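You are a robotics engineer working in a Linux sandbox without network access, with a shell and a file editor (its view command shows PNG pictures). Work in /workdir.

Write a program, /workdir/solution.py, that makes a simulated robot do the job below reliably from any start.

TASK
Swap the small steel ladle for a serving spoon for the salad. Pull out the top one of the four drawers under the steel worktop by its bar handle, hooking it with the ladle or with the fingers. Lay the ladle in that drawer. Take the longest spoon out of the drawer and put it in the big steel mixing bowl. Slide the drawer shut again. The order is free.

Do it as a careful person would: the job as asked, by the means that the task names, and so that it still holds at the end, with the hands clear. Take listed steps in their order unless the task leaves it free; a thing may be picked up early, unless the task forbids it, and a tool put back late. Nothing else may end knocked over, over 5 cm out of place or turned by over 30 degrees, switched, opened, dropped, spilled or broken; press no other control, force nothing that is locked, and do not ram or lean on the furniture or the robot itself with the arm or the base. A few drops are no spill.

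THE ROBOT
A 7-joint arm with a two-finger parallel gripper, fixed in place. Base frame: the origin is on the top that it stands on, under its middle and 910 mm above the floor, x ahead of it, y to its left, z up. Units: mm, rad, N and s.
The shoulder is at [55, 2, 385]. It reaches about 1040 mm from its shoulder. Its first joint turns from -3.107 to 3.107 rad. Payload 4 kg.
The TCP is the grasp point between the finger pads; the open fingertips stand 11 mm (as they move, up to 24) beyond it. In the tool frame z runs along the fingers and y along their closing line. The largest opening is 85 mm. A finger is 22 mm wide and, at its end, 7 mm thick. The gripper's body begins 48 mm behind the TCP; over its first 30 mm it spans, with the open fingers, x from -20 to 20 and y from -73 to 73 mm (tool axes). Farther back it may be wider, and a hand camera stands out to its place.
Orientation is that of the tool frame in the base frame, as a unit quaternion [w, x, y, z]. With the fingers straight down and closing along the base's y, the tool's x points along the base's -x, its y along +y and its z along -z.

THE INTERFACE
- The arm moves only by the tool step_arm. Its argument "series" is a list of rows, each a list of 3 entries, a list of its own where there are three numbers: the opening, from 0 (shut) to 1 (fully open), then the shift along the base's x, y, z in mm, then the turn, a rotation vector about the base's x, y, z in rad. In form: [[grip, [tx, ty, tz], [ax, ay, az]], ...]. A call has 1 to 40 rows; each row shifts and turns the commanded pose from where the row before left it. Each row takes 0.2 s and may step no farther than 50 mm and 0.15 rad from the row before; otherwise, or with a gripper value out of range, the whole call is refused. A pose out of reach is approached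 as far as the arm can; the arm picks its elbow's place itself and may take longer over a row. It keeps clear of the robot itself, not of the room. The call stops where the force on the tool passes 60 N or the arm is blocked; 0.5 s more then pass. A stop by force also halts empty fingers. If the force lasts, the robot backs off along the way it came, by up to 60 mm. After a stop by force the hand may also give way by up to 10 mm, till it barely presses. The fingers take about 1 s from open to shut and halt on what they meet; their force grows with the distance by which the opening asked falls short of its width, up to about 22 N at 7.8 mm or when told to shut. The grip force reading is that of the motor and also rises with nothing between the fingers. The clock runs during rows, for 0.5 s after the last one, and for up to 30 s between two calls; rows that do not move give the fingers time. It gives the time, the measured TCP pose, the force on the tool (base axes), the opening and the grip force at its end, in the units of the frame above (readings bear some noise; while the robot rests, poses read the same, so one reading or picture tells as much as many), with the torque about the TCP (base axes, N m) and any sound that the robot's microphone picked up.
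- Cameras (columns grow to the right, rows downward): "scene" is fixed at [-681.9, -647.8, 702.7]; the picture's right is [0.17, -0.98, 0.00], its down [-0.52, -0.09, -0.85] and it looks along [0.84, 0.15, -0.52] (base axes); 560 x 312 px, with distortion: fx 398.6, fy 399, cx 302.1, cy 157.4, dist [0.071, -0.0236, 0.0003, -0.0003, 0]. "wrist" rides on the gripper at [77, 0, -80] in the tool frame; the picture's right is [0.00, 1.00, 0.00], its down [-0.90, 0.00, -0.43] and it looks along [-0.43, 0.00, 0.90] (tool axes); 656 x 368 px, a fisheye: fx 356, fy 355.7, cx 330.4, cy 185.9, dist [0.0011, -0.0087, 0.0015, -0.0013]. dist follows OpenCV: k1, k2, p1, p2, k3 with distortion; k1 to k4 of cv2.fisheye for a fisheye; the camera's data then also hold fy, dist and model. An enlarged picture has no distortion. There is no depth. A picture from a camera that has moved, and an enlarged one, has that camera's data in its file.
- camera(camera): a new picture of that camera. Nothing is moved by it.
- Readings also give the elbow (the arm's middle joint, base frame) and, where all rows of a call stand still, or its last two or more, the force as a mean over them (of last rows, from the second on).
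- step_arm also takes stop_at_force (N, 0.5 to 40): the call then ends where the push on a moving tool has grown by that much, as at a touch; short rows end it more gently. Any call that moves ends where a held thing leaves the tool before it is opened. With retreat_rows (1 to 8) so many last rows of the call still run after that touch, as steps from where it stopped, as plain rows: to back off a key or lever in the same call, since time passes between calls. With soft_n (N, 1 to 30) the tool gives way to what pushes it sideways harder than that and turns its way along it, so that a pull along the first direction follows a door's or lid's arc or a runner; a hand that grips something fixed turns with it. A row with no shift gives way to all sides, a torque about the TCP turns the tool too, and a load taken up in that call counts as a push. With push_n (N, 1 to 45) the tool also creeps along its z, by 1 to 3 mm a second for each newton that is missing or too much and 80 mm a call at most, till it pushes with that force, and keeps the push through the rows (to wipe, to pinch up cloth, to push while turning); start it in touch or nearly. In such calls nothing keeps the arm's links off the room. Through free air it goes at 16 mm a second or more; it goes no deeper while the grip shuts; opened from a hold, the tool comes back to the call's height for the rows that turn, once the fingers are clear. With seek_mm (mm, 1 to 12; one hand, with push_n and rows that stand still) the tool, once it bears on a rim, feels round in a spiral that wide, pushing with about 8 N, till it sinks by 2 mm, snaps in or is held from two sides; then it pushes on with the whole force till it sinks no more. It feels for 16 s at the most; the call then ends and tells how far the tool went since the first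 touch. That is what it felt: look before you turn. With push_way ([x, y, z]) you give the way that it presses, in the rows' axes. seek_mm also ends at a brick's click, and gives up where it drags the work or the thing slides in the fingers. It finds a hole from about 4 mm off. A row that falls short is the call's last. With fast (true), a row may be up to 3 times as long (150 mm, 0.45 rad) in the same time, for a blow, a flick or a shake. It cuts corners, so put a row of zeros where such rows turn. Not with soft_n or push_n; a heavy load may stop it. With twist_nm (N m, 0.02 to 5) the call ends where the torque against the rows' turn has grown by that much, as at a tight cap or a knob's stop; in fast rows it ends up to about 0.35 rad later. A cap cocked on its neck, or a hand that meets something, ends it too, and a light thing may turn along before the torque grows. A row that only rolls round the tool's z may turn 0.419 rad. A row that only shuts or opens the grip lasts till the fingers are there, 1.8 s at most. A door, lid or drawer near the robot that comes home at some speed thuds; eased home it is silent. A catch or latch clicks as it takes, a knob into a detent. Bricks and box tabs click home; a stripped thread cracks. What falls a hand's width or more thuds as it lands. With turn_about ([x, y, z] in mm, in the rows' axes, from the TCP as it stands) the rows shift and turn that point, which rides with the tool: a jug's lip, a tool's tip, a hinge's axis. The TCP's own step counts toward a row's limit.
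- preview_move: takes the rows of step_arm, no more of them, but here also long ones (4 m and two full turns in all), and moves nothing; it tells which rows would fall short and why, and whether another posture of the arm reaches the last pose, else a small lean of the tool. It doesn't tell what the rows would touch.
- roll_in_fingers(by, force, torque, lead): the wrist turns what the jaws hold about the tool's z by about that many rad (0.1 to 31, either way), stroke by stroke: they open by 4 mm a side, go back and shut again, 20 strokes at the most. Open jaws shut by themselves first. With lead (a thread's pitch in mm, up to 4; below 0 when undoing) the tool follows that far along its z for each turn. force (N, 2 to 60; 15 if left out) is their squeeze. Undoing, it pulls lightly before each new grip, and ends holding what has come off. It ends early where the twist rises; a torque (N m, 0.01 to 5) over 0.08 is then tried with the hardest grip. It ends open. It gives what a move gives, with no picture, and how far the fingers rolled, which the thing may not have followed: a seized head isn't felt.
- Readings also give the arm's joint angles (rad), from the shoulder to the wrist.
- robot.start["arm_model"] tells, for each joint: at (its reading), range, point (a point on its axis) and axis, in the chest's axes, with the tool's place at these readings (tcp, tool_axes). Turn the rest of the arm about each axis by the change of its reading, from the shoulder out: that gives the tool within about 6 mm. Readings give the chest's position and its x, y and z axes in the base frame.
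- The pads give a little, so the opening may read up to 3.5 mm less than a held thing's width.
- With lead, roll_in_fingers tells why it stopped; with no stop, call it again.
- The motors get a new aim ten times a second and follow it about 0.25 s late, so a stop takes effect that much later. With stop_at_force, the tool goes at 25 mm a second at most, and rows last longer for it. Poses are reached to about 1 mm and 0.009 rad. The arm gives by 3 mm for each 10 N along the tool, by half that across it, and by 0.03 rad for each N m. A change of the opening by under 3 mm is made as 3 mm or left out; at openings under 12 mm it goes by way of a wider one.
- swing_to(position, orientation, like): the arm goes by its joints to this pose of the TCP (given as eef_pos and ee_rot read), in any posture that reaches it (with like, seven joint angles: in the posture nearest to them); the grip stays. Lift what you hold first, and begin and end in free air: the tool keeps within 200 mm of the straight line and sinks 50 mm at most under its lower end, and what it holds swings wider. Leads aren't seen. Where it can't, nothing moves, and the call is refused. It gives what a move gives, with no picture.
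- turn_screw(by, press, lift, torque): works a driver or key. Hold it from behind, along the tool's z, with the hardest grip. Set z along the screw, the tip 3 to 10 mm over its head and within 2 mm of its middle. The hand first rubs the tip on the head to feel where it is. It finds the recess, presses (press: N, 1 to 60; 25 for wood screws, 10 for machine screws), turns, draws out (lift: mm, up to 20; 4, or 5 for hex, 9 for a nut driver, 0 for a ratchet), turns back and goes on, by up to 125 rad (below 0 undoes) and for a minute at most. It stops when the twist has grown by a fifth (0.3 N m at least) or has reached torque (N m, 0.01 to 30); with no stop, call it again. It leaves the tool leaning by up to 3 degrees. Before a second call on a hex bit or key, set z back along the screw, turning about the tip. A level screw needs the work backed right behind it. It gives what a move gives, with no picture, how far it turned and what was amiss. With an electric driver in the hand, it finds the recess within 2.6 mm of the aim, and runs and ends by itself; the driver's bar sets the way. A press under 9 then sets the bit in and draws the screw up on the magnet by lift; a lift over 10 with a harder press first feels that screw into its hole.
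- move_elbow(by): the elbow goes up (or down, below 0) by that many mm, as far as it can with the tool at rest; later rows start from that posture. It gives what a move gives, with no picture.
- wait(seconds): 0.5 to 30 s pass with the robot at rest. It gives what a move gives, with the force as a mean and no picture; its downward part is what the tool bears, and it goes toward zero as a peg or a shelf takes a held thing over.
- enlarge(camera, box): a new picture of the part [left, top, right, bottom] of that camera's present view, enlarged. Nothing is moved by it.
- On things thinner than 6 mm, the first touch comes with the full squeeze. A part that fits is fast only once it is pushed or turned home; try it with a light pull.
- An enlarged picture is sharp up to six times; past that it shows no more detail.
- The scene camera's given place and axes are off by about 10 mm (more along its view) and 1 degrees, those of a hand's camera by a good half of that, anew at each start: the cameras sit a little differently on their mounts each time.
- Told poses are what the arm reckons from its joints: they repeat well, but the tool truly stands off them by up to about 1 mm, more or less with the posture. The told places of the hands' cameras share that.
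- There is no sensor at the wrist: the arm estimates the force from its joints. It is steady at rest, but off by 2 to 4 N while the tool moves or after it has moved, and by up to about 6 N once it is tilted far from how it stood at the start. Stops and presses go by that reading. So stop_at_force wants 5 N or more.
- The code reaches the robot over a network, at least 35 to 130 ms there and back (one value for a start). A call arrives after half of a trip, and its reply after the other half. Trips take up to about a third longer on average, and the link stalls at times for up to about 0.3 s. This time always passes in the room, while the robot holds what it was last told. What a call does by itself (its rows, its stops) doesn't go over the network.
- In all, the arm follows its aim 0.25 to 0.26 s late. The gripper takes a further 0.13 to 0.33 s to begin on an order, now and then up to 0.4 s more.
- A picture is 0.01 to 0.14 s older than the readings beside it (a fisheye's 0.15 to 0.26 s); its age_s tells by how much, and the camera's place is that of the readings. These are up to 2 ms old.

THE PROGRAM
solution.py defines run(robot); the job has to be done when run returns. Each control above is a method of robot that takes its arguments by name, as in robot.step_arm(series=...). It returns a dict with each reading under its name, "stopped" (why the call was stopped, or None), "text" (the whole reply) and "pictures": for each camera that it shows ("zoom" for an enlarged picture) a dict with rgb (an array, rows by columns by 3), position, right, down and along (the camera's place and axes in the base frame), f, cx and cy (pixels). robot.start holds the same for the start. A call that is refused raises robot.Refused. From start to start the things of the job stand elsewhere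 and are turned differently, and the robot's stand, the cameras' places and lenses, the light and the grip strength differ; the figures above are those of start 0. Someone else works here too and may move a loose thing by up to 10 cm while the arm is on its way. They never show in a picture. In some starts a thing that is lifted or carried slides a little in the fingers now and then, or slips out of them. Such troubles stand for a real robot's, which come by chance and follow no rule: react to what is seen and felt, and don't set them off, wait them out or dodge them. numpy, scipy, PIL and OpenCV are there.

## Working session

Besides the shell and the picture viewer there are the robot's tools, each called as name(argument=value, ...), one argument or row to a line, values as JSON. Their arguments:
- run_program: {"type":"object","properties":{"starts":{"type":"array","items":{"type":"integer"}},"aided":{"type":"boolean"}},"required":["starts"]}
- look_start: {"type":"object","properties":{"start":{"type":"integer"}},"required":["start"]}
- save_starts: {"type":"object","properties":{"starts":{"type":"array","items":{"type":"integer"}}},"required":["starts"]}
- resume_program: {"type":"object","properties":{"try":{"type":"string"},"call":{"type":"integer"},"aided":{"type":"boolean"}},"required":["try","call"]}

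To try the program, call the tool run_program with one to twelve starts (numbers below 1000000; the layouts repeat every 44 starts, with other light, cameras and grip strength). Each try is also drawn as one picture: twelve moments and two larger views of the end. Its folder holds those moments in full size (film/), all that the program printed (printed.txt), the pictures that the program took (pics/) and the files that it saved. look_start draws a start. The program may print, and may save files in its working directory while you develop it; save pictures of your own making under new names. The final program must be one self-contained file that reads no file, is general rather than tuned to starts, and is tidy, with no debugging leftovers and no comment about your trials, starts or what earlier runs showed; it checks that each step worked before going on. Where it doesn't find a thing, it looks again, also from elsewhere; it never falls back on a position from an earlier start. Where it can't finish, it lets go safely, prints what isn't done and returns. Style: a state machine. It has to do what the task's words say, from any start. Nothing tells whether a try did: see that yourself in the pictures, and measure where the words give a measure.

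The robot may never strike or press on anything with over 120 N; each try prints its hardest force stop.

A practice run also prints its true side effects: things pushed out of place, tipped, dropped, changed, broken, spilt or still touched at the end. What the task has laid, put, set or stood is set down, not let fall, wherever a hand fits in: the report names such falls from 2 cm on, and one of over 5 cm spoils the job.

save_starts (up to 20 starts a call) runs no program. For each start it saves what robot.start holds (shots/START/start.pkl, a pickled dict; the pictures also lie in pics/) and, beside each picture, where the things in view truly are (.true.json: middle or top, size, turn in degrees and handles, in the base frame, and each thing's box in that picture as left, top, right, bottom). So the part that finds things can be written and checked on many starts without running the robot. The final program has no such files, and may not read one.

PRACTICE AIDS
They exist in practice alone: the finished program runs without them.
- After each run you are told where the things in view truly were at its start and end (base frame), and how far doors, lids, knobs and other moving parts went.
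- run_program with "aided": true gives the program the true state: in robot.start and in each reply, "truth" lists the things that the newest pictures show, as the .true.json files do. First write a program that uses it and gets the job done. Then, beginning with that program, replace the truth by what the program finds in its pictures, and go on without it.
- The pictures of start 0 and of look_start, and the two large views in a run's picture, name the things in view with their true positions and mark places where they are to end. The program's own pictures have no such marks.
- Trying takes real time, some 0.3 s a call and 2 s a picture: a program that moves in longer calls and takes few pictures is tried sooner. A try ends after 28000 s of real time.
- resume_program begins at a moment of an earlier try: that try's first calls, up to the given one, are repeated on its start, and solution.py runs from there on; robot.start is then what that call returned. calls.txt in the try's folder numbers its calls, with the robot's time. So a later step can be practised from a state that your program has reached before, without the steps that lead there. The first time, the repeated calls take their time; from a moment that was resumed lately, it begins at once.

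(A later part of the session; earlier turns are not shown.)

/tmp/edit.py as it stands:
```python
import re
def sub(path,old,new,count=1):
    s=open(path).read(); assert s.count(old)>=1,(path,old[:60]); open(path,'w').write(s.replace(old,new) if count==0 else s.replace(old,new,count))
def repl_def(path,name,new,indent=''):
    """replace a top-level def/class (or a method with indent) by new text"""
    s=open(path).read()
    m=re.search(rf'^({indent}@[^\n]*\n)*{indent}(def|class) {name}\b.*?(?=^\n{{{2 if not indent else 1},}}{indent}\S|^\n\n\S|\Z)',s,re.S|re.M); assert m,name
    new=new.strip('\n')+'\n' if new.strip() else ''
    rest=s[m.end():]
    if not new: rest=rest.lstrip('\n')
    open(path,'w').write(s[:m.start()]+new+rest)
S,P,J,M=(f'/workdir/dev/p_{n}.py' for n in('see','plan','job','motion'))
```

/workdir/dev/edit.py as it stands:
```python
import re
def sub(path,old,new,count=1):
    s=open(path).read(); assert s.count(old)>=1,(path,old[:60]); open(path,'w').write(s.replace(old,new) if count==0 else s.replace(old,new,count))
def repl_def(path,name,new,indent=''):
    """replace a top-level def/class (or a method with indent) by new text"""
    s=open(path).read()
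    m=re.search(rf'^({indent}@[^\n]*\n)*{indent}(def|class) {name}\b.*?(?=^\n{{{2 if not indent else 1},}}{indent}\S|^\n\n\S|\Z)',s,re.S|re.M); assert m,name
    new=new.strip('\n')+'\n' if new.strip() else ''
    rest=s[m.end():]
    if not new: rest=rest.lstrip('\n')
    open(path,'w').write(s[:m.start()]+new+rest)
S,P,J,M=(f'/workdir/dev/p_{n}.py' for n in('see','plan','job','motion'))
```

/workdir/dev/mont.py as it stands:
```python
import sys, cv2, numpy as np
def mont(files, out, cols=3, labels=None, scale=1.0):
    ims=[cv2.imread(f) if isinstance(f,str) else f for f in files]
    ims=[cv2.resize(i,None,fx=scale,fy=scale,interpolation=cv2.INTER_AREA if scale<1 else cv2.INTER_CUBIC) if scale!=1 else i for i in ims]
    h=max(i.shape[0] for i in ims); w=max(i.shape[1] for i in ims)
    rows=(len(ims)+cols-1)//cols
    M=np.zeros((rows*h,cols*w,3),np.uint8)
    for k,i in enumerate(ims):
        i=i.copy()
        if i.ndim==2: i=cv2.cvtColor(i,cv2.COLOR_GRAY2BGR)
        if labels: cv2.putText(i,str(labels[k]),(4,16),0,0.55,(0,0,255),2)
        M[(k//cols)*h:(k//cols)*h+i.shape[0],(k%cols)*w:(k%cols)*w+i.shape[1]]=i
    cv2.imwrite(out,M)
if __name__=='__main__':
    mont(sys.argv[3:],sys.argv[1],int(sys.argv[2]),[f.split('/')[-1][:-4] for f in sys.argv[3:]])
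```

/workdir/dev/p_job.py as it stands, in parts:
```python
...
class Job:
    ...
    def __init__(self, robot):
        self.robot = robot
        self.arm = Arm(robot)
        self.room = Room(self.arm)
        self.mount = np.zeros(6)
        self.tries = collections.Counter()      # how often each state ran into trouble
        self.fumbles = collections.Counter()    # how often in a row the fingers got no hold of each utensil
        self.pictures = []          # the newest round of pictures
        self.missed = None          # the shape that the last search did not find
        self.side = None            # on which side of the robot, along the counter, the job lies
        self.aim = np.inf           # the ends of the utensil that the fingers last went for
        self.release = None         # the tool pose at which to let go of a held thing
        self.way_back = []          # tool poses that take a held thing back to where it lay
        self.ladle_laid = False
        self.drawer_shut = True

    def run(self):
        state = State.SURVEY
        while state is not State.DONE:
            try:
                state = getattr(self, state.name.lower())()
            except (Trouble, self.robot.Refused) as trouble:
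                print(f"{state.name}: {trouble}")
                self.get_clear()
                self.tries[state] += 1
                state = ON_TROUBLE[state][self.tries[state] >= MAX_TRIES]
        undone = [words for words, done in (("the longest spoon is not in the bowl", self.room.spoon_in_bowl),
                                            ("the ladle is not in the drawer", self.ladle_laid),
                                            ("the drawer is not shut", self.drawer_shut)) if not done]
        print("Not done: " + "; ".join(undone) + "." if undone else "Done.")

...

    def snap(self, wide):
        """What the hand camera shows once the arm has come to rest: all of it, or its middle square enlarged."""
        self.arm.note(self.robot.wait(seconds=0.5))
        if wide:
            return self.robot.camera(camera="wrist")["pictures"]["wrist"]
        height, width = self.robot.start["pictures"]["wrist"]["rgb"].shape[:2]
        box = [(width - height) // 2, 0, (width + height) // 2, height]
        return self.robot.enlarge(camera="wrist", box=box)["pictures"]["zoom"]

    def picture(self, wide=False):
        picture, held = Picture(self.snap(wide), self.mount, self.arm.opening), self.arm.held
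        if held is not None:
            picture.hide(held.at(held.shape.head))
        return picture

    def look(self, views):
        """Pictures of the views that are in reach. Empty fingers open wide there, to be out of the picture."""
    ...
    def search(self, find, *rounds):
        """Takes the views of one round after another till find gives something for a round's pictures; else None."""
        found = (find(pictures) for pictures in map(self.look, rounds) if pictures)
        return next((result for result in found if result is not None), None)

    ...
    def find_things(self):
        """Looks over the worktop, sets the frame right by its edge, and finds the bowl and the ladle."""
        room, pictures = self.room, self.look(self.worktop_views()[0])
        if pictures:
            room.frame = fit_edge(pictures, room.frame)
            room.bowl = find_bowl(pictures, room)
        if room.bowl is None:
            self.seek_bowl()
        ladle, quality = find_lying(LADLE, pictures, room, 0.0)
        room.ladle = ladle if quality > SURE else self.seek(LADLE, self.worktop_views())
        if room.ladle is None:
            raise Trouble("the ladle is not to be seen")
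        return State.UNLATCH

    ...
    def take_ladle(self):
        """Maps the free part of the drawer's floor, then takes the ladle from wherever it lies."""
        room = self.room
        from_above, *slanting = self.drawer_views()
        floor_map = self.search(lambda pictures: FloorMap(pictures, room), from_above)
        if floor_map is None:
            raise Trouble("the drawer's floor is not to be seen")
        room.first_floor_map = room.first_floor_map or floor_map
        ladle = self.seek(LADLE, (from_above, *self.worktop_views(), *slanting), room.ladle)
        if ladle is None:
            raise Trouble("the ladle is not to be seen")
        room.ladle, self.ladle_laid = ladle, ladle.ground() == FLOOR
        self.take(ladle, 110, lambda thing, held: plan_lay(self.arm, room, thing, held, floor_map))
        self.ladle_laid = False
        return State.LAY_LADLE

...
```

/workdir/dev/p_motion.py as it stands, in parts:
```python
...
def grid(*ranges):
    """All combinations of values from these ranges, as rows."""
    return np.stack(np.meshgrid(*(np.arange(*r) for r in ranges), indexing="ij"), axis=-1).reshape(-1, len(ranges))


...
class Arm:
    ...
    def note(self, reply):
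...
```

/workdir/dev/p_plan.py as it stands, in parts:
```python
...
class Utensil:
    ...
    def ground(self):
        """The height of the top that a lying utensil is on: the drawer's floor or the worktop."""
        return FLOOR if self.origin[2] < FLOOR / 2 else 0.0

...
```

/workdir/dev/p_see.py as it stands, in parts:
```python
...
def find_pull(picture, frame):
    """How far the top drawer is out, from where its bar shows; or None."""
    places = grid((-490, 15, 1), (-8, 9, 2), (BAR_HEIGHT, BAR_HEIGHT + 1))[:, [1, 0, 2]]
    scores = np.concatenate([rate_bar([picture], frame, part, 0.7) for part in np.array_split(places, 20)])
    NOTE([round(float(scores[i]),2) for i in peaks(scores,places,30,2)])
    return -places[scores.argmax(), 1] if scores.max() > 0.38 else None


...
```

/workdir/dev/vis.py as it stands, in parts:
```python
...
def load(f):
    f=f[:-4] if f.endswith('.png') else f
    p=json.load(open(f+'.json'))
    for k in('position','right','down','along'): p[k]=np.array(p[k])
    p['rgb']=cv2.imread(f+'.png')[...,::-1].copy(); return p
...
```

save_starts(
  starts=[1068,1060,1065,1069,2000,2001,2002,2003,2004,2005,2006,2007,2008,2009,2010,2011,2012,2013,2014,2015],
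)

```text
shots/1068: start.pkl, pics/000_scene.true.json, pics/000_wrist.true.json
shots/1060: start.pkl, pics/000_scene.true.json, pics/000_wrist.true.json
shots/1065: start.pkl, pics/000_scene.true.json, pics/000_wrist.true.json
shots/1069: start.pkl, pics/000_scene.true.json, pics/000_wrist.true.json
shots/2000: start.pkl, pics/000_scene.true.json, pics/000_wrist.true.json
shots/2001: start.pkl, pics/000_scene.true.json, pics/000_wrist.true.json
shots/2002: start.pkl, pics/000_scene.true.json, pics/000_wrist.true.json
shots/2003: start.pkl, pics/000_scene.true.json, pics/000_wrist.true.json
shots/2004: start.pkl, pics/000_scene.true.json, pics/000_wrist.true.json
shots/2005: start.pkl, pics/000_scene.true.json, pics/000_wrist.true.json
shots/2006: start.pkl, pics/000_scene.true.json, pics/000_wrist.true.json
shots/2007: start.pkl, pics/000_scene.true.json, pics/000_wrist.true.json
shots/2008: start.pkl, pics/000_scene.true.json, pics/000_wrist.true.json
shots/2009: start.pkl, pics/000_scene.true.json, pics/000_wrist.true.json
shots/2010: start.pkl, pics/000_scene.true.json, pics/000_wrist.true.json
shots/2011: start.pkl, pics/000_scene.true.json, pics/000_wrist.true.json
shots/2012: start.pkl, pics/000_scene.true.json, pics/000_wrist.true.json
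shots/2013: start.pkl, pics/000_scene.true.json, pics/000_wrist.true.json
shots/2014: start.pkl, pics/000_scene.true.json, pics/000_wrist.true.json
shots/2015: start.pkl, pics/000_scene.true.json, pics/000_wrist.true.json
```

```bash
cd /workdir; cat > /tmp/mounts.py <<'E'
exec(open('/workdir/dev/lib.py').read())
for f in sorted(glob.glob('/workdir/shots/*/start.pkl'),key=lambda f:int(f.split('/')[-2])):
    n=int(f.split('/')[-2])
    s=pickle.load(open(f,'rb')); w,x,y,z=s['ee_rot']; R=Rotation.from_quat([x,y,z,w]).as_matrix(); d=s['pictures']['wrist']
    place=R.T@(np.array(d['position'])-s['eef_pos']); A=R.T@np.column_stack([d[k] for k in('right','down','along')])
    if n>1000 or n in(0,12,34,39): print(n,n%44,place.round(1),Rotation.from_matrix(CAMERA_AXES.T@A).as_rotvec().round(3),d['f'],d['cx'],s['ee_rot'],s['opening'])
E
timeout 200 python /tmp/mounts.py
```

```text
0 0 [ 77.4   0.6 -80.4] [-0.    -0.002  0.001] 356.0 330.4 [0.0, 0.0, 1.0, 0.0] 85.1
12 12 [ 76.9  -0.3 -78.5] [-0.    -0.001  0.001] 356.0 330.4 [0.0, -0.001, 1.0, 0.0] 85.3
34 34 [ 75.8  -0.4 -78.1] [ 0.    -0.     0.001] 356.0 330.4 [0.0, 0.0, 1.0, -0.001] 85.3
39 39 [ 76.1   0.1 -77.2] [-0.001 -0.001 -0.   ] 356.0 330.4 [0.001, 0.0, 1.0, 0.0] 85.2
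1060 4 [ 76.9   0.5 -80.6] [0.001 0.001 0.   ] 356.0 330.4 [0.001, -0.001, 1.0, -0.001] 85.1
1065 9 [ 76.6  -0.1 -80.3] [ 0.    -0.001  0.002] 356.0 330.4 [0.034, 0.991, -0.13, -0.007] 85.2
1068 12 [ 72.8  -0.4 -72.8] [ 0.001 -0.001  0.002] 356.0 330.4 [0.001, -0.001, 1.0, -0.001] 85.0
1069 13 [ 77.5   0.1 -80.6] [ 0.    -0.001  0.002] 356.0 330.4 [0.0, 0.0, 1.0, 0.0] 85.3
2000 20 [ 77.8  -0.  -80.3] [-0.001  0.    -0.   ] 356.0 330.4 [0.033, 0.991, -0.132, -0.005] 85.1
2001 21 [ 76.8  -0.6 -80.4] [ 0.001 -0.     0.001] 356.0 330.4 [0.034, 0.991, -0.13, -0.007] 85.3
2002 22 [ 77.6   0.5 -80.3] [-0.001 -0.002  0.001] 356.0 330.4 [0.034, 0.991, -0.13, -0.006] 85.2
2003 23 [ 76.8   0.8 -80.5] [ 0.001 -0.     0.001] 356.0 330.4 [0.034, 0.991, -0.13, -0.006] 85.2
2004 24 [ 76.2  -0.4 -80.5] [-0.001  0.     0.001] 356.0 330.4 [0.001, -0.002, 1.0, -0.001] 85.3
2005 25 [ 77.5   0.2 -80.2] [ 0.001 -0.    -0.001] 356.0 330.4 [-0.001, 0.0, 1.0, -0.001] 85.3
2006 26 [ 76.5  -0.4 -80.4] [-0.001 -0.     0.001] 356.0 330.4 [0.0, 0.0, 1.0, 0.0] 85.1
2007 27 [ 77.4   0.3 -80.7] [-0.001 -0.002  0.001] 356.0 330.4 [0.0, -0.001, 1.0, 0.0] 85.3
2008 28 [ 76.2  -0.4 -80.6] [0.002 0.    0.001] 356.0 330.4 [0.001, 0.0, 1.0, 0.001] 85.1
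2009 29 [ 77.8   0.2 -80.4] [ 0.002 -0.    -0.001] 356.0 330.4 [0.0, 0.0, 1.0, 0.0] 85.3
2010 30 [ 77.3  -0.7 -80.6] [ 0.001  0.001 -0.002] 356.0 330.4 [0.0, 0.0, 1.0, 0.0] 85.1
2011 31 [ 77.3  -0.4 -80.4] [ 0.001 -0.001 -0.   ] 356.0 330.4 [0.0, 0.0, 1.0, 0.0] 85.1
2012 32 [ 76.7  -0.5 -80.3] [-0.001  0.001 -0.002] 356.0 330.4 [-0.001, -0.001, 1.0, -0.001] 85.1
2013 33 [ 77.    0.5 -80.4] [ 0.    -0.001 -0.001] 356.0 330.4 [0.034, 0.991, -0.131, -0.006] 85.0
2014 34 [ 77.2   0.6 -80.4] [-0.001  0.001 -0.   ] 356.0 330.4 [0.0, 0.0, 1.0, -0.001] 85.1
2015 35 [ 77.2   0.5 -80.4] [ 0.001 -0.     0.   ] 356.0 330.4 [0.0, 0.001, 1.0, 0.0] 85.2
```

```bash
cd /workdir; cat > /tmp/mounts2.py <<'E'
exec(open('/workdir/dev/lib.py').read())
import re
for d in sorted(glob.glob('/workdir/runs/056_*')):
    L=open(d+'/spy.txt').read().split('\n'); files=sorted(glob.glob(d+'/pics/*.json'))[2:]; rows=[]; last=None
    for l in L:
        m=re.search(r'-> t[\d.]+ (\[.*?\])',l)
        if m: last=np.array(eval(m.group(1)))
        m=re.search(r' pic (\d+)',l)
        if m:
            j=json.load(open([f for f in files if 'true' not in f][int(m.group(1))])); 
            if abs(j['f']-356)>1e-6 and 0: continue
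            A=np.column_stack([j[k] for k in('right','down','along')]); R=A@CAMERA_AXES.T; rows.append(R.T@(np.array(j['position'])-last))
    rows=np.array(rows); print(d[-3:],len(rows),rows.mean(0).round(2),rows.std(0).round(2),rows[:5].round(1).tolist())
E
timeout 200 python /tmp/mounts2.py; grep -n "CAMERA_PLACE\|CAMERA_AXES\|picture\.p\b\|picture\.R\|self\.p\b.*self\.R" dev/p_see.py dev/p_job.py dev/p_plan.py dev/wrap.py dev/fake.py; sed -n '/^class Spy/,$p' dev/wrap.py
```

```text
616 31 [ 7.751e+01 -6.000e-02 -8.018e+01] [0.35 0.49 0.21] [[77.7, -0.1, -80.3], [77.4, 0.1, -80.4], [77.9, 0.4, -80.1], [77.4, 0.5, -79.9], [76.9, 0.7, -80.5]]
617 32 [ 77.35   0.18 -80.34] [0.42 0.38 0.25] [[77.8, 0.2, -79.9], [77.5, 0.8, -80.0], [77.8, 0.2, -80.4], [78.0, -0.1, -80.2], [77.0, 0.7, -80.8]]
620 44 [ 77.27  -0.49 -80.15] [0.39 0.33 0.22] [[77.2, -0.8, -80.2], [77.3, -0.5, -80.1], [77.3, -0.6, -80.0], [77.1, -0.4, -80.6], [77.8, -0.1, -80.1]]
621 44 [ 77.14  -0.12 -80.18] [0.36 0.32 0.17] [[77.4, -0.5, -80.0], [77.4, -0.2, -80.1], [77.4, -0.1, -80.2], [77.9, -0.3, -80.1], [77.7, 0.3, -80.3]]
633 31 [ 77.13   0.13 -80.54] [0.38 0.4  0.22] [[77.1, 0.4, -80.2], [76.8, 0.3, -80.7], [76.9, 0.7, -80.5], [77.2, -0.1, -81.0], [76.4, 0.2, -80.4]]
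634 31 [ 77.11   0.3  -80.31] [0.37 0.3  0.25] [[77.3, 0.5, -80.3], [77.0, 0.4, -80.5], [77.1, 0.7, -80.2], [77.1, 0.8, -79.8], [76.5, 0.2, -80.0]]
639 31 [ 77.1    0.1  -80.31] [0.36 0.47 0.19] [[77.5, 0.4, -80.2], [77.2, 0.6, -80.5], [77.4, 0.7, -80.1], [77.2, 0.6, -80.0], [76.6, 0.3, -80.7]]
641 31 [ 76.87  -0.13 -80.18] [0.47 0.35 0.27] [[76.3, -0.2, -80.6], [76.5, -0.1, -80.2], [76.7, -0.1, -80.5], [76.6, 0.2, -80.1], [77.0, -0.6, -79.9]]
644 34 [ 7.686e+01  6.000e-02 -8.046e+01] [0.44 0.39 0.18] [[77.2, 0.4, -80.2], [76.9, 0.5, -80.5], [76.7, 0.5, -80.4], [77.1, -0.1, -80.7], [76.5, -0.5, -80.6]]
645 50 [ 76.79  -0.48 -80.45] [0.43 0.51 0.27] [[76.5, -0.5, -80.4], [77.0, -0.9, -80.7], [76.8, -0.6, -80.6], [76.6, -1.1, -80.0], [77.8, -0.3, -80.0]]
654 31 [ 76.92   0.15 -80.41] [0.38 0.57 0.22] [[76.9, 0.5, -80.6], [76.5, 0.5, -80.5], [76.9, 0.6, -80.5], [76.5, 0.8, -79.8], [76.4, -0.5, -80.5]]
657 31 [ 76.83  -0.27 -80.46] [0.38 0.53 0.28] [[76.9, 0.7, -80.7], [76.5, 0.2, -80.5], [76.7, 0.2, -80.4], [76.5, 0.1, -80.6], [76.8, -0.5, -80.6]]
dev/p_see.py:38:        self.R = self.told_axes @ CAMERA_AXES.T
dev/p_see.py:39:        self.p = data["position"] - self.R @ CAMERA_PLACE
dev/p_see.py:82:        covered, corners = np.zeros(self.sharpness.shape, np.uint8), self.project(self.p + points @ self.R.T)
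dev/p_see.py:257:            origins = picture.p - shifts @ picture.told_axes.T
dev/p_see.py:258:            total = total + match([picture], finger_model, origins, picture.R, slack)[:, 0]
dev/fake.py:6:    def __init__(s,data,mount,opening): s.data=dict(index=0); s.eye=W.job.arm.p+W.job.arm.R@CAMERA_PLACE
class Spy:
    def __init__(s,robot):
        s._r=robot; s.start=robot.start; s.Refused=robot.Refused; s._f=open('spy.txt','w'); s._n=0
        W.T={t['name']:t for t in robot.start.get('truth',[])}
    def __getattr__(s,name):
        fn=getattr(s._r,name)
        def call(**kw):
            s._n+=1
            a={k:v for k,v in kw.items() if k!='series'}
            if 'series' in kw: a['n']=len(kw['series']); a['d']=np.round(np.sum([r[1] for r in kw['series']],0)).tolist(); a['g']=round(kw['series'][-1][0],2)
            a={k:(np.round(v,2).tolist() if isinstance(v,list) else v) for k,v in a.items()}
            try: o=fn(**kw)
            except Exception as e:
                s._f.write(f'{s._n} {W.state} {name} {a} REFUSED {e}\n'); s._f.flush(); raise
            W.T.update({t['name']:t for t in o.get('truth',[])})
            for d in (o.get('pictures') or {}).values():
                d['index']=len(W.pics); W.pics.append(dict(state=W.state,opening=W.job.arm.opening,call=s._n,held=_pack(W.job.arm.held),T=dict(W.T),caller=[_sys._getframe(i).f_code.co_name for i in range(2,5)]))
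            extra=[l for l in o['text'].split('\n') if l.split(':')[0] not in('clock','eef_pos','ee_rot','ft_force','ft_torque','opening','finger_force','joint angles','elbow','chest position','chest axes',"joints allow a turn about the tool's z of")]
            if 'eef_pos' in o: s._f.write(f"{s._n} {W.state} {name} {a} -> t{o['clock']} {o['eef_pos']} F{o['ft_force']} o{o['opening']} q{np.round(o['joint angles'],2).tolist()} {extra}\n")
            else: s._f.write(f'{s._n} {W.state} {name} {a} pic {len(W.pics)-1}\n')
            s._f.flush(); return o
        return call
def _tag(name):
    m=getattr(Job,name)
    def f(self):
        W.state=name; return m(self)
    setattr(Job,name,f)
for _s in State:
    if _s is not State.DONE: _tag(_s.name.lower())
def run(robot):
    try:
        W.job=Job(Spy(robot)); W.job.run()
    except Exception as e:
        import traceback; print('CRASH',repr(e),[f'{f.name}:{f.lineno}' for f in traceback.extract_tb(e.__traceback__)][-5:])
    _pickle.dump(dict(finds=W.finds,pics=W.pics),open('finds.pkl','wb'))
```

```bash
cd /workdir; python - <<'E'
exec(open('dev/edit.py').read())
repl_def(J,'snap','''
    def snap(self, wide):
        """What the hand camera shows once the arm has come to rest: all of it, or its middle square enlarged.

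        Wherever on the hand the camera is told to sit, its place is given as at CAMERA_PLACE: mounts count from there.
        """
        arm, (height, width, _) = self.arm, self.robot.start["pictures"]["wrist"]["rgb"].shape
        arm.note(self.robot.wait(seconds=0.5))
        if wide:
            shot = self.robot.camera(camera="wrist")["pictures"]["wrist"]
        else:
            box = [(width - height) // 2, 0, (width + height) // 2, height]
            shot = self.robot.enlarge(camera="wrist", box=box)["pictures"]["zoom"]
        self.told_places.append((shot["position"] - arm.p) @ arm.R)
        return dict(shot, position=shot["position"] + arm.R @ (CAMERA_PLACE - np.mean(self.told_places, axis=0)))
''','    ')
sub(J,"""        self.mount = np.zeros(6)
""","""        self.mount = np.zeros(6)
        self.told_places = []       # where on the hand each picture had the camera
""")
sub(S,"places = grid((-490, 15, 1), (-8, 9, 2), (BAR_HEIGHT, BAR_HEIGHT + 1))","places = grid((-490, 15, 1), (-18, 19, 2), (BAR_HEIGHT, BAR_HEIGHT + 1))")
E
grep -n "told place" dev/p_see.py; sed -n 1,40p dev/fake.py | cut -c1-200; ls runs/061_start1060/pics | grep png | tr '\n' ' ' | sed 's/.png//g; s/_zoom/z/g; s/_wrist/w/g'
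```

```text
52:        """Corrects the camera's told place by a shift and by a turn about the TCP, both in its own axes."""
252:    """How the hand camera sits off its told place, from where the open fingers show in its pictures."""
import sys,json,pickle,time,os
MODE='truth'
for f in('p_motion','p_plan','p_see','p_job','truth','wrap'): exec(compile(open(f'/workdir/dev/{f}.py').read(),f,'exec'))
W.fake=True
class Dummy(Picture):
    def __init__(s,data,mount,opening): s.data=dict(index=0); s.eye=W.job.arm.p+W.job.arm.R@CAMERA_PLACE
    def set_mount(s,m): pass
    def hide(s,m): pass
crowding=newness=lambda *a:0.
Picture=Dummy; find_mount=lambda p:np.zeros(6); find_turn=lambda a,b,c,m:m
Job.snap=lambda s,wide: None
class Fake:
    class Refused(Exception): pass
    def __init__(s,i):
        s.start=pickle.load(open(f'/workdir/shots/{i}/start.pkl','rb')); s.r=dict(s.start); s.rows=0; s.low=99; s.dragged=None; s.notes=[]
    def step_arm(s,series,stop_at_force=None):
        a=W.job.arm; p,R=a.p.copy(),a.R.copy(); s.rows+=len(series)
        for g,t,w in series:
            assert np.linalg.norm(t)<=50 and np.linalg.norm(w)<=.15
            p=p+t; R=Rotation.from_rotvec(w).as_matrix()@R
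            if a.posture(p,R,0) is None and W.state not in s.notes: s.notes.append(W.state); s.notes.append(np.round(a.joints,2).tolist())
        q=a.posture(p,R,0); x,y,z,w=Rotation.from_matrix(R).as_quat()
        o=g*85 if g>0 else (11 if W.state in('unlatch','take_spoon','put_spoon','take_ladle','lay_ladle') else 0)
        s.r.update({'eef_pos':p,'ee_rot':[w,x,y,z],'opening':o,'stopped':None,'text':'heard: click','joint angles':a.joints if q is None else q}); return s.r
    def swing_to(s,position,orientation,like):
        a=W.job.arm; P=np.array([a.tool_pose(q)[0] for q in np.linspace(a.joints,like,10)]); s.rows+=int(5+14*np.abs(a.joints-like).max())
        if P[:,2].min()<P[[0,-1],2].min()-45 or segment_distance(P,P[0],P[-1]+1e-3).max()>190: s.notes.append('refused '+W.state)
        s.r.update({'eef_pos':position,'ee_rot':orientation,'joint angles':np.array(like),'stopped':None}); return s.r
_pd=plan_rake
def plan_rake(arm,room,thing):
    e=_pd(arm,room,thing); F=room.frame
    if e:
        k=np.linalg.norm(thing.ends()-e[0],axis=1).argmax(); piv=thing.ends()[k]*[1,1,0]; a=(e[0]-piv)[:2]; b=a+e[3][:2]*.73; ang=np.arctan2(b[1],b[0])-np.arctan2(a[1],a[0])
        arm.robot.dragged=Utensil(thing.shape,piv+turn(UP,ang)@(thing.origin-piv),turn(UP,ang)@thing.axes); arm.robot.notes.append(('drag',F.local(e[0]).round().tolist(),(e[1][:,2]@F.axes).round(1).to
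    return e
def trial(i,X,Y,yaw):
    r=Fake(i); W.T={}; W.finds=[]
    for c in('scene','wrist'):
        for t in json.load(open(f'/workdir/shots/{i}/pics/000_{c}.true.json'))['things']: W.T[t['name']]=t
    F=_truth_frame(); W.job=J=Job(r)
000_scene 000w 005w 008w 012w 017w 023w 028w 033z 038z 043z 063z 079z 084z 088z 091z 096z 100z 108w 120w 124w 127w 131w 134w 141z 144z 149z 152z 161w 172z 177z 180z 184z 188z 193z 197z 202z 205z 211z 215z 219z 222z 230z 236z 241z 244z 247z 251z 254z 257z 272z 276z 282z 286z 289z 293z 297z 301z 306z 310z 314z 318z 323z 327z 332z 335z 342z 349z 354z 360z 363z 366z 369z 372z 376z 380z 395z 398z 412z 415z 429z 443z 446z 451z 456z 459z 463z 467z 471z 476z 480z 485z 490z 494z 500z 506z 510z 513z 516z 520z 524z 527z 541z 546z 550z 553z 557z 561z 566z 570z 574z 577z 582z 587z 591z 597z 603z 609z 614z 617z 620z 623z 626z 630z 643z 646z 660z 663z 676z 679z 693z 696z 701z 705z 709z 713z 717z 721z 725z 730z 733z 738z 742z 745z 749z 755z 759z 762z 766z 769z 772z 775z 779z 793z 796z 810z 813z 826z 829z 842z 845z 850z 864z 868z 
```

```bash
cd /workdir; python - <<'E'
import sys,glob; sys.path.insert(0,'/workdir/dev')
from mont import mont
ids=[144,149,177,180,197,202,205,211,254,257,272,276,380,395,412,429,443,527,541,630,643,693,779,845]
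F=[glob.glob(f'/workdir/runs/061_start1060/pics/{i:03d}_*.png')[0] for i in ids]
mont(F,'/workdir/dev/m.png',6,[str(i) for i in ids],.44)
E
sed -n 158,175p runs/061_start1060/calls.txt | tr '\n' ';'
```

```text
158 321.5 s swing_to;159 322.6 s wait;160 322.6 s enlarge;161 324.7 s swing_to;162 326.6 s swing_to;163 327.6 s wait;164 327.7 s enlarge;165 346.8 s swing_to;166 349.6 s swing_to;167 350.7 s wait;168 350.7 s enlarge;169 358.9 s step_arm;170 360.0 s wait;171 360.0 s enlarge;172 368.9 s swing_to;173 371.1 s swing_to;174 373.2 s swing_to;175 374.3 s wait;
```

View /workdir/dev/m.png

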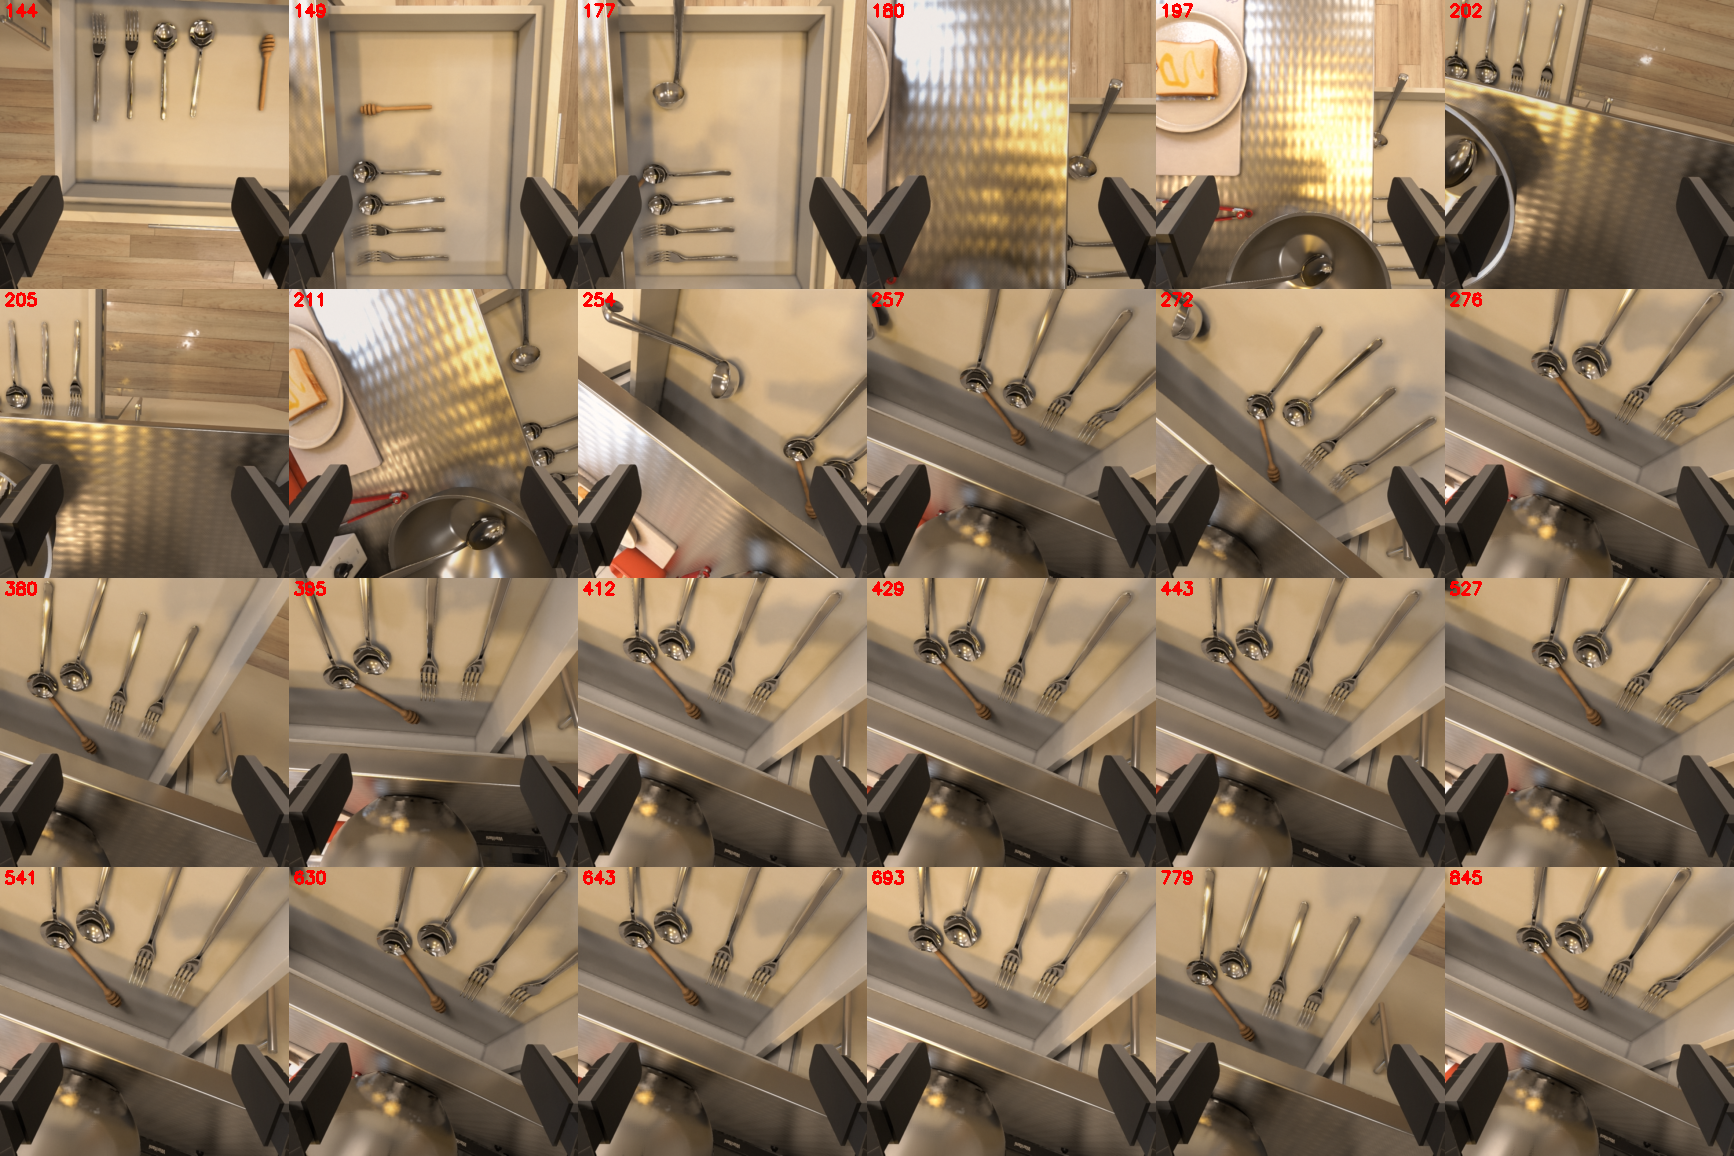

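```bash
cd /workdir; python - <<'E'
exec(open('dev/edit.py').read())
sub(J,"""        room.ladle, self.ladle_laid = ladle, ladle.ground() == FLOOR
""","""        room.ladle = ladle
""")
sub(J,"""        self.ladle_laid = False
        return State.LAY_LADLE""","""        return State.LAY_LADLE""")
sub(J,'"the ladle is not in the drawer"','"the ladle is not laid in the drawer"')
sub(S,'"""How the hand camera sits off its told place, from','"""How the hand camera sits off CAMERA_PLACE, from')
sub(S,'''"""Corrects the camera's told place by a shift''','''"""Corrects the camera's place by a shift''')
E
grep -c "left the fingers" runs/*/printed.txt | grep -v ":0" | wc -l; grep -l "left the fingers" runs/0[3-6]*/printed.txt | while read f; do echo "$(dirname $f | cut -d/ -f2): $(grep -v '^?' $f | cut -c1-48 | tr '\n' '|' | cut -c1-230)"; done | tail -42; cat dev/resume_fetch.py | head -30; cat dev/mkresume.py | head -30
```

```text
20
033_start440: TAKE_SPOON: the spoon has left the fingers|Done.|
033_start443: TAKE_SPOON: the spoon has left the fingers|Done.|
033_start470: TAKE_SPOON: the spoon has left the fingers|LAY_LADLE: the ladle has left the fingers|Done.|
035_start489: TAKE_SPOON: the spoon has left the fingers|TAKE_LADLE: the ladle has left the fingers|Done.|
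036_start1004: TAKE_LADLE: the ladle has left the fingers|Done.|
036_start1010: LAY_LADLE: the ladle has left the fingers|TAKE_LADLE: the ladle has left the fingers|TAKE_LADLE: the ladle is not to be seen|LAY_LADLE: the ladle is not to be seen in the dr|LAY_LADLE: the ladle is not to be seen in the dr|Done.|
037_start1010: TAKE_SPOON: the spoon has left the fingers|TAKE_SPOON: the spoon has left the fingers|Done.|
038_start1020: PUT_SPOON: the spoon has left the fingers|Done.|
038_start1021: PUT_SPOON: the bowl is out of reach with this ho|TAKE_SPOON: the spoon has left the fingers|TAKE_SPOON: the spoon is out of reach|TAKE_SPOON: the spoon is out of reach|TAKE_SPOON: the spoon is out of reach|TAKE_SPOON: the spoon is
041_start1026: LAY_LADLE: the ladle has left the fingers|LAY_LADLE: the ladle has left the fingers|Done.|
041_start1028: TAKE_SPOON: the spoon has left the fingers|TAKE_SPOON: the spoon has left the fingers|Done.|
046_start1040: TAKE_SPOON: the spoon has left the fingers|LAY_LADLE: the ladle has left the fingers|Done.|
056_start621: TAKE_SPOON: the spoon has left the fingers|TAKE_SPOON: the spoon does not lie between the f|Done.|
056_start645: TAKE_LADLE: the ladle does not lie between the f|LAY_LADLE: the ladle has left the fingers|SHUT_DRAWER: the drawer is not home|SHUT_DRAWER: the drawer is not home|SHUT_DRAWER: the drawer is not home|Done.|
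060_start1050: LAY_LADLE: the ladle has left the fingers|Done.|
060_start1054: PUT_SPOON: the spoon has left the fingers|TAKE_LADLE: the ladle does not lie between the f|Done.|
060_start1057: LAY_LADLE: the ladle has left the fingers|Done.|
060_start1058: LAY_LADLE: the ladle has left the fingers|Done.|
061_start1060: LAY_LADLE: the ladle has left the fingers|TAKE_LADLE: the ladle is no longer to be seen|TAKE_LADLE: no grasp of the ladle is in reach|TAKE_LADLE: the ladle is no longer to be seen|TAKE_LADLE: no grasp of the ladle is in reach|TAKE
061_start1066: TAKE_SPOON: the spoon has left the fingers|Done.|

# ---- dev: resume at TAKE_LADLE
def run(robot):
    s=_pickle.load(open('/workdir/shots/4/start.pkl','rb')) if False else None
    robot.start.setdefault('arm_model',{'range': [[-3.05433, 3.05433], [-2.19911, 2.19911], [-3.05433, 3.05433], [0.03491, 2.53073], [-3.05433, 3.05433], [-2.04204, 2.04204], [-3.05433, 3.05433]], 'point': [[60.0, 0.0, -128.3], [54.8, 1.5, 0.0], [23.7, -80.4, 191.4], [4.7, -166.4, 382.6], [-58.4, -355.4, 320.9], [-93.3, -450.3, 289.6], [-93.1, -450.5, 122.2]],'tcp': [-93.1, -450.5, -19.9]})
    if 'wrist' not in (robot.start.get('pictures') or {}): robot.start['pictures']={'wrist':{'rgb':np.zeros((368,656,3))}}
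    j=W.job=Job(Spy(robot)); r=j.room
    j.mount=np.array([-2.57209306e+00,5.30661240e-01,-7.13408482e+00,1.50195312e-03,1.73828125e-03,-6.5e-03])
    r.frame=Frame([411.912,-579.841],[0.70756261,0.70665065,0]); r.pulled=357.59
    r.bowl=Bowl([430.33,-375.63],(0.0091,0.0142))
    r.ladle=Utensil(LADLE,[639.,-664.2,-.6],np.array([[-0.85603635,-0.51687345,-0.00660293],[0.51687148,-0.85606035,0.00213329],[-0.00675515,-0.0015867,0.99997592]]))
    r.spoon_in_bowl=Utensil(SPOON,[475.32,-336.30,72.96],np.array([[-0.60457248,0.71483921,-0.35142143],[-0.50855882,-0.68595395,-0.52041821],[-0.61307426,-0.13591206,0.77824666]]))
    j.side=np.sign(np.dot(r.frame.origin,r.frame.x)); j.drawer_shut=False
    j.survey=lambda: State.TAKE_LADLE
    try: j.run()
    except Exception as e:
        import traceback; print('CRASH',repr(e),[f'{f.name}:{f.lineno}' for f in traceback.extract_tb(e.__traceback__)][-5:])
    _pickle.dump(dict(finds=W.finds,pics=W.pics),open('finds.pkl','wb'))
"""mkresume.py run call STATE : append a harness that resumes with the job's knowledge at that call"""
exec(open('/workdir/dev/lib.py').read())
R=Run(sys.argv[1]); call=int(sys.argv[2]); best=None
for e in R.finds:
    rooms=[a for a in e['args'] if a[0]=='room']; pics=[x[1] for a in e['args'] if a[0]=='list' for x in a[1] if x[0]=='pic']+[a[1] for a in e['args'] if a[0]=='pic']
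    if rooms and pics and R.pics[pics[-1]]['call']<=call: best=e,R.unpack(rooms[0])
e,r=best; L=lambda a:np.round(a,6).tolist()
th=lambda t,n:'None' if t is None else f'Utensil({n},{L(t.origin)},np.array({L(t.axes)}))'
m=pickle.load(open('/workdir/shots/0/start.pkl','rb'))['arm_model']
print(f'''
def run(robot):
    robot.start.setdefault('arm_model',{m})
    if 'wrist' not in (robot.start.get('pictures') or {{}}): robot.start['pictures']={{'wrist':{{'rgb':np.zeros((368,656,3))}}}}
    j=W.job=Job(Spy(robot)); r=j.room
    j.mount=np.array({L(e['mount'])}); r.frame=Frame({L(r.frame.origin)},{L(r.frame.y)}); r.pulled={float(r.pulled)}
    r.bowl=Bowl({L(r.bowl.foot)},{L(Rotation.from_matrix(r.bowl.axes).as_rotvec()[:2])}); r.ladle={th(r.ladle,'LADLE')}; r.spoon_in_bowl={th(r.spoon_in_bowl,'SPOON')}
    j.side=np.sign(np.dot(r.frame.origin,r.frame.x)); j.drawer_shut=False
    j.survey=lambda: State.{sys.argv[3]}
    try: j.run()
    except Exception as e:
        import traceback; print('CRASH',repr(e),[f'{{f.name}}:{{f.lineno}}' for f in traceback.extract_tb(e.__traceback__)][-5:])
    _pickle.dump(dict(finds=W.finds,pics=W.pics),open('finds.pkl','wb'))
''')
```

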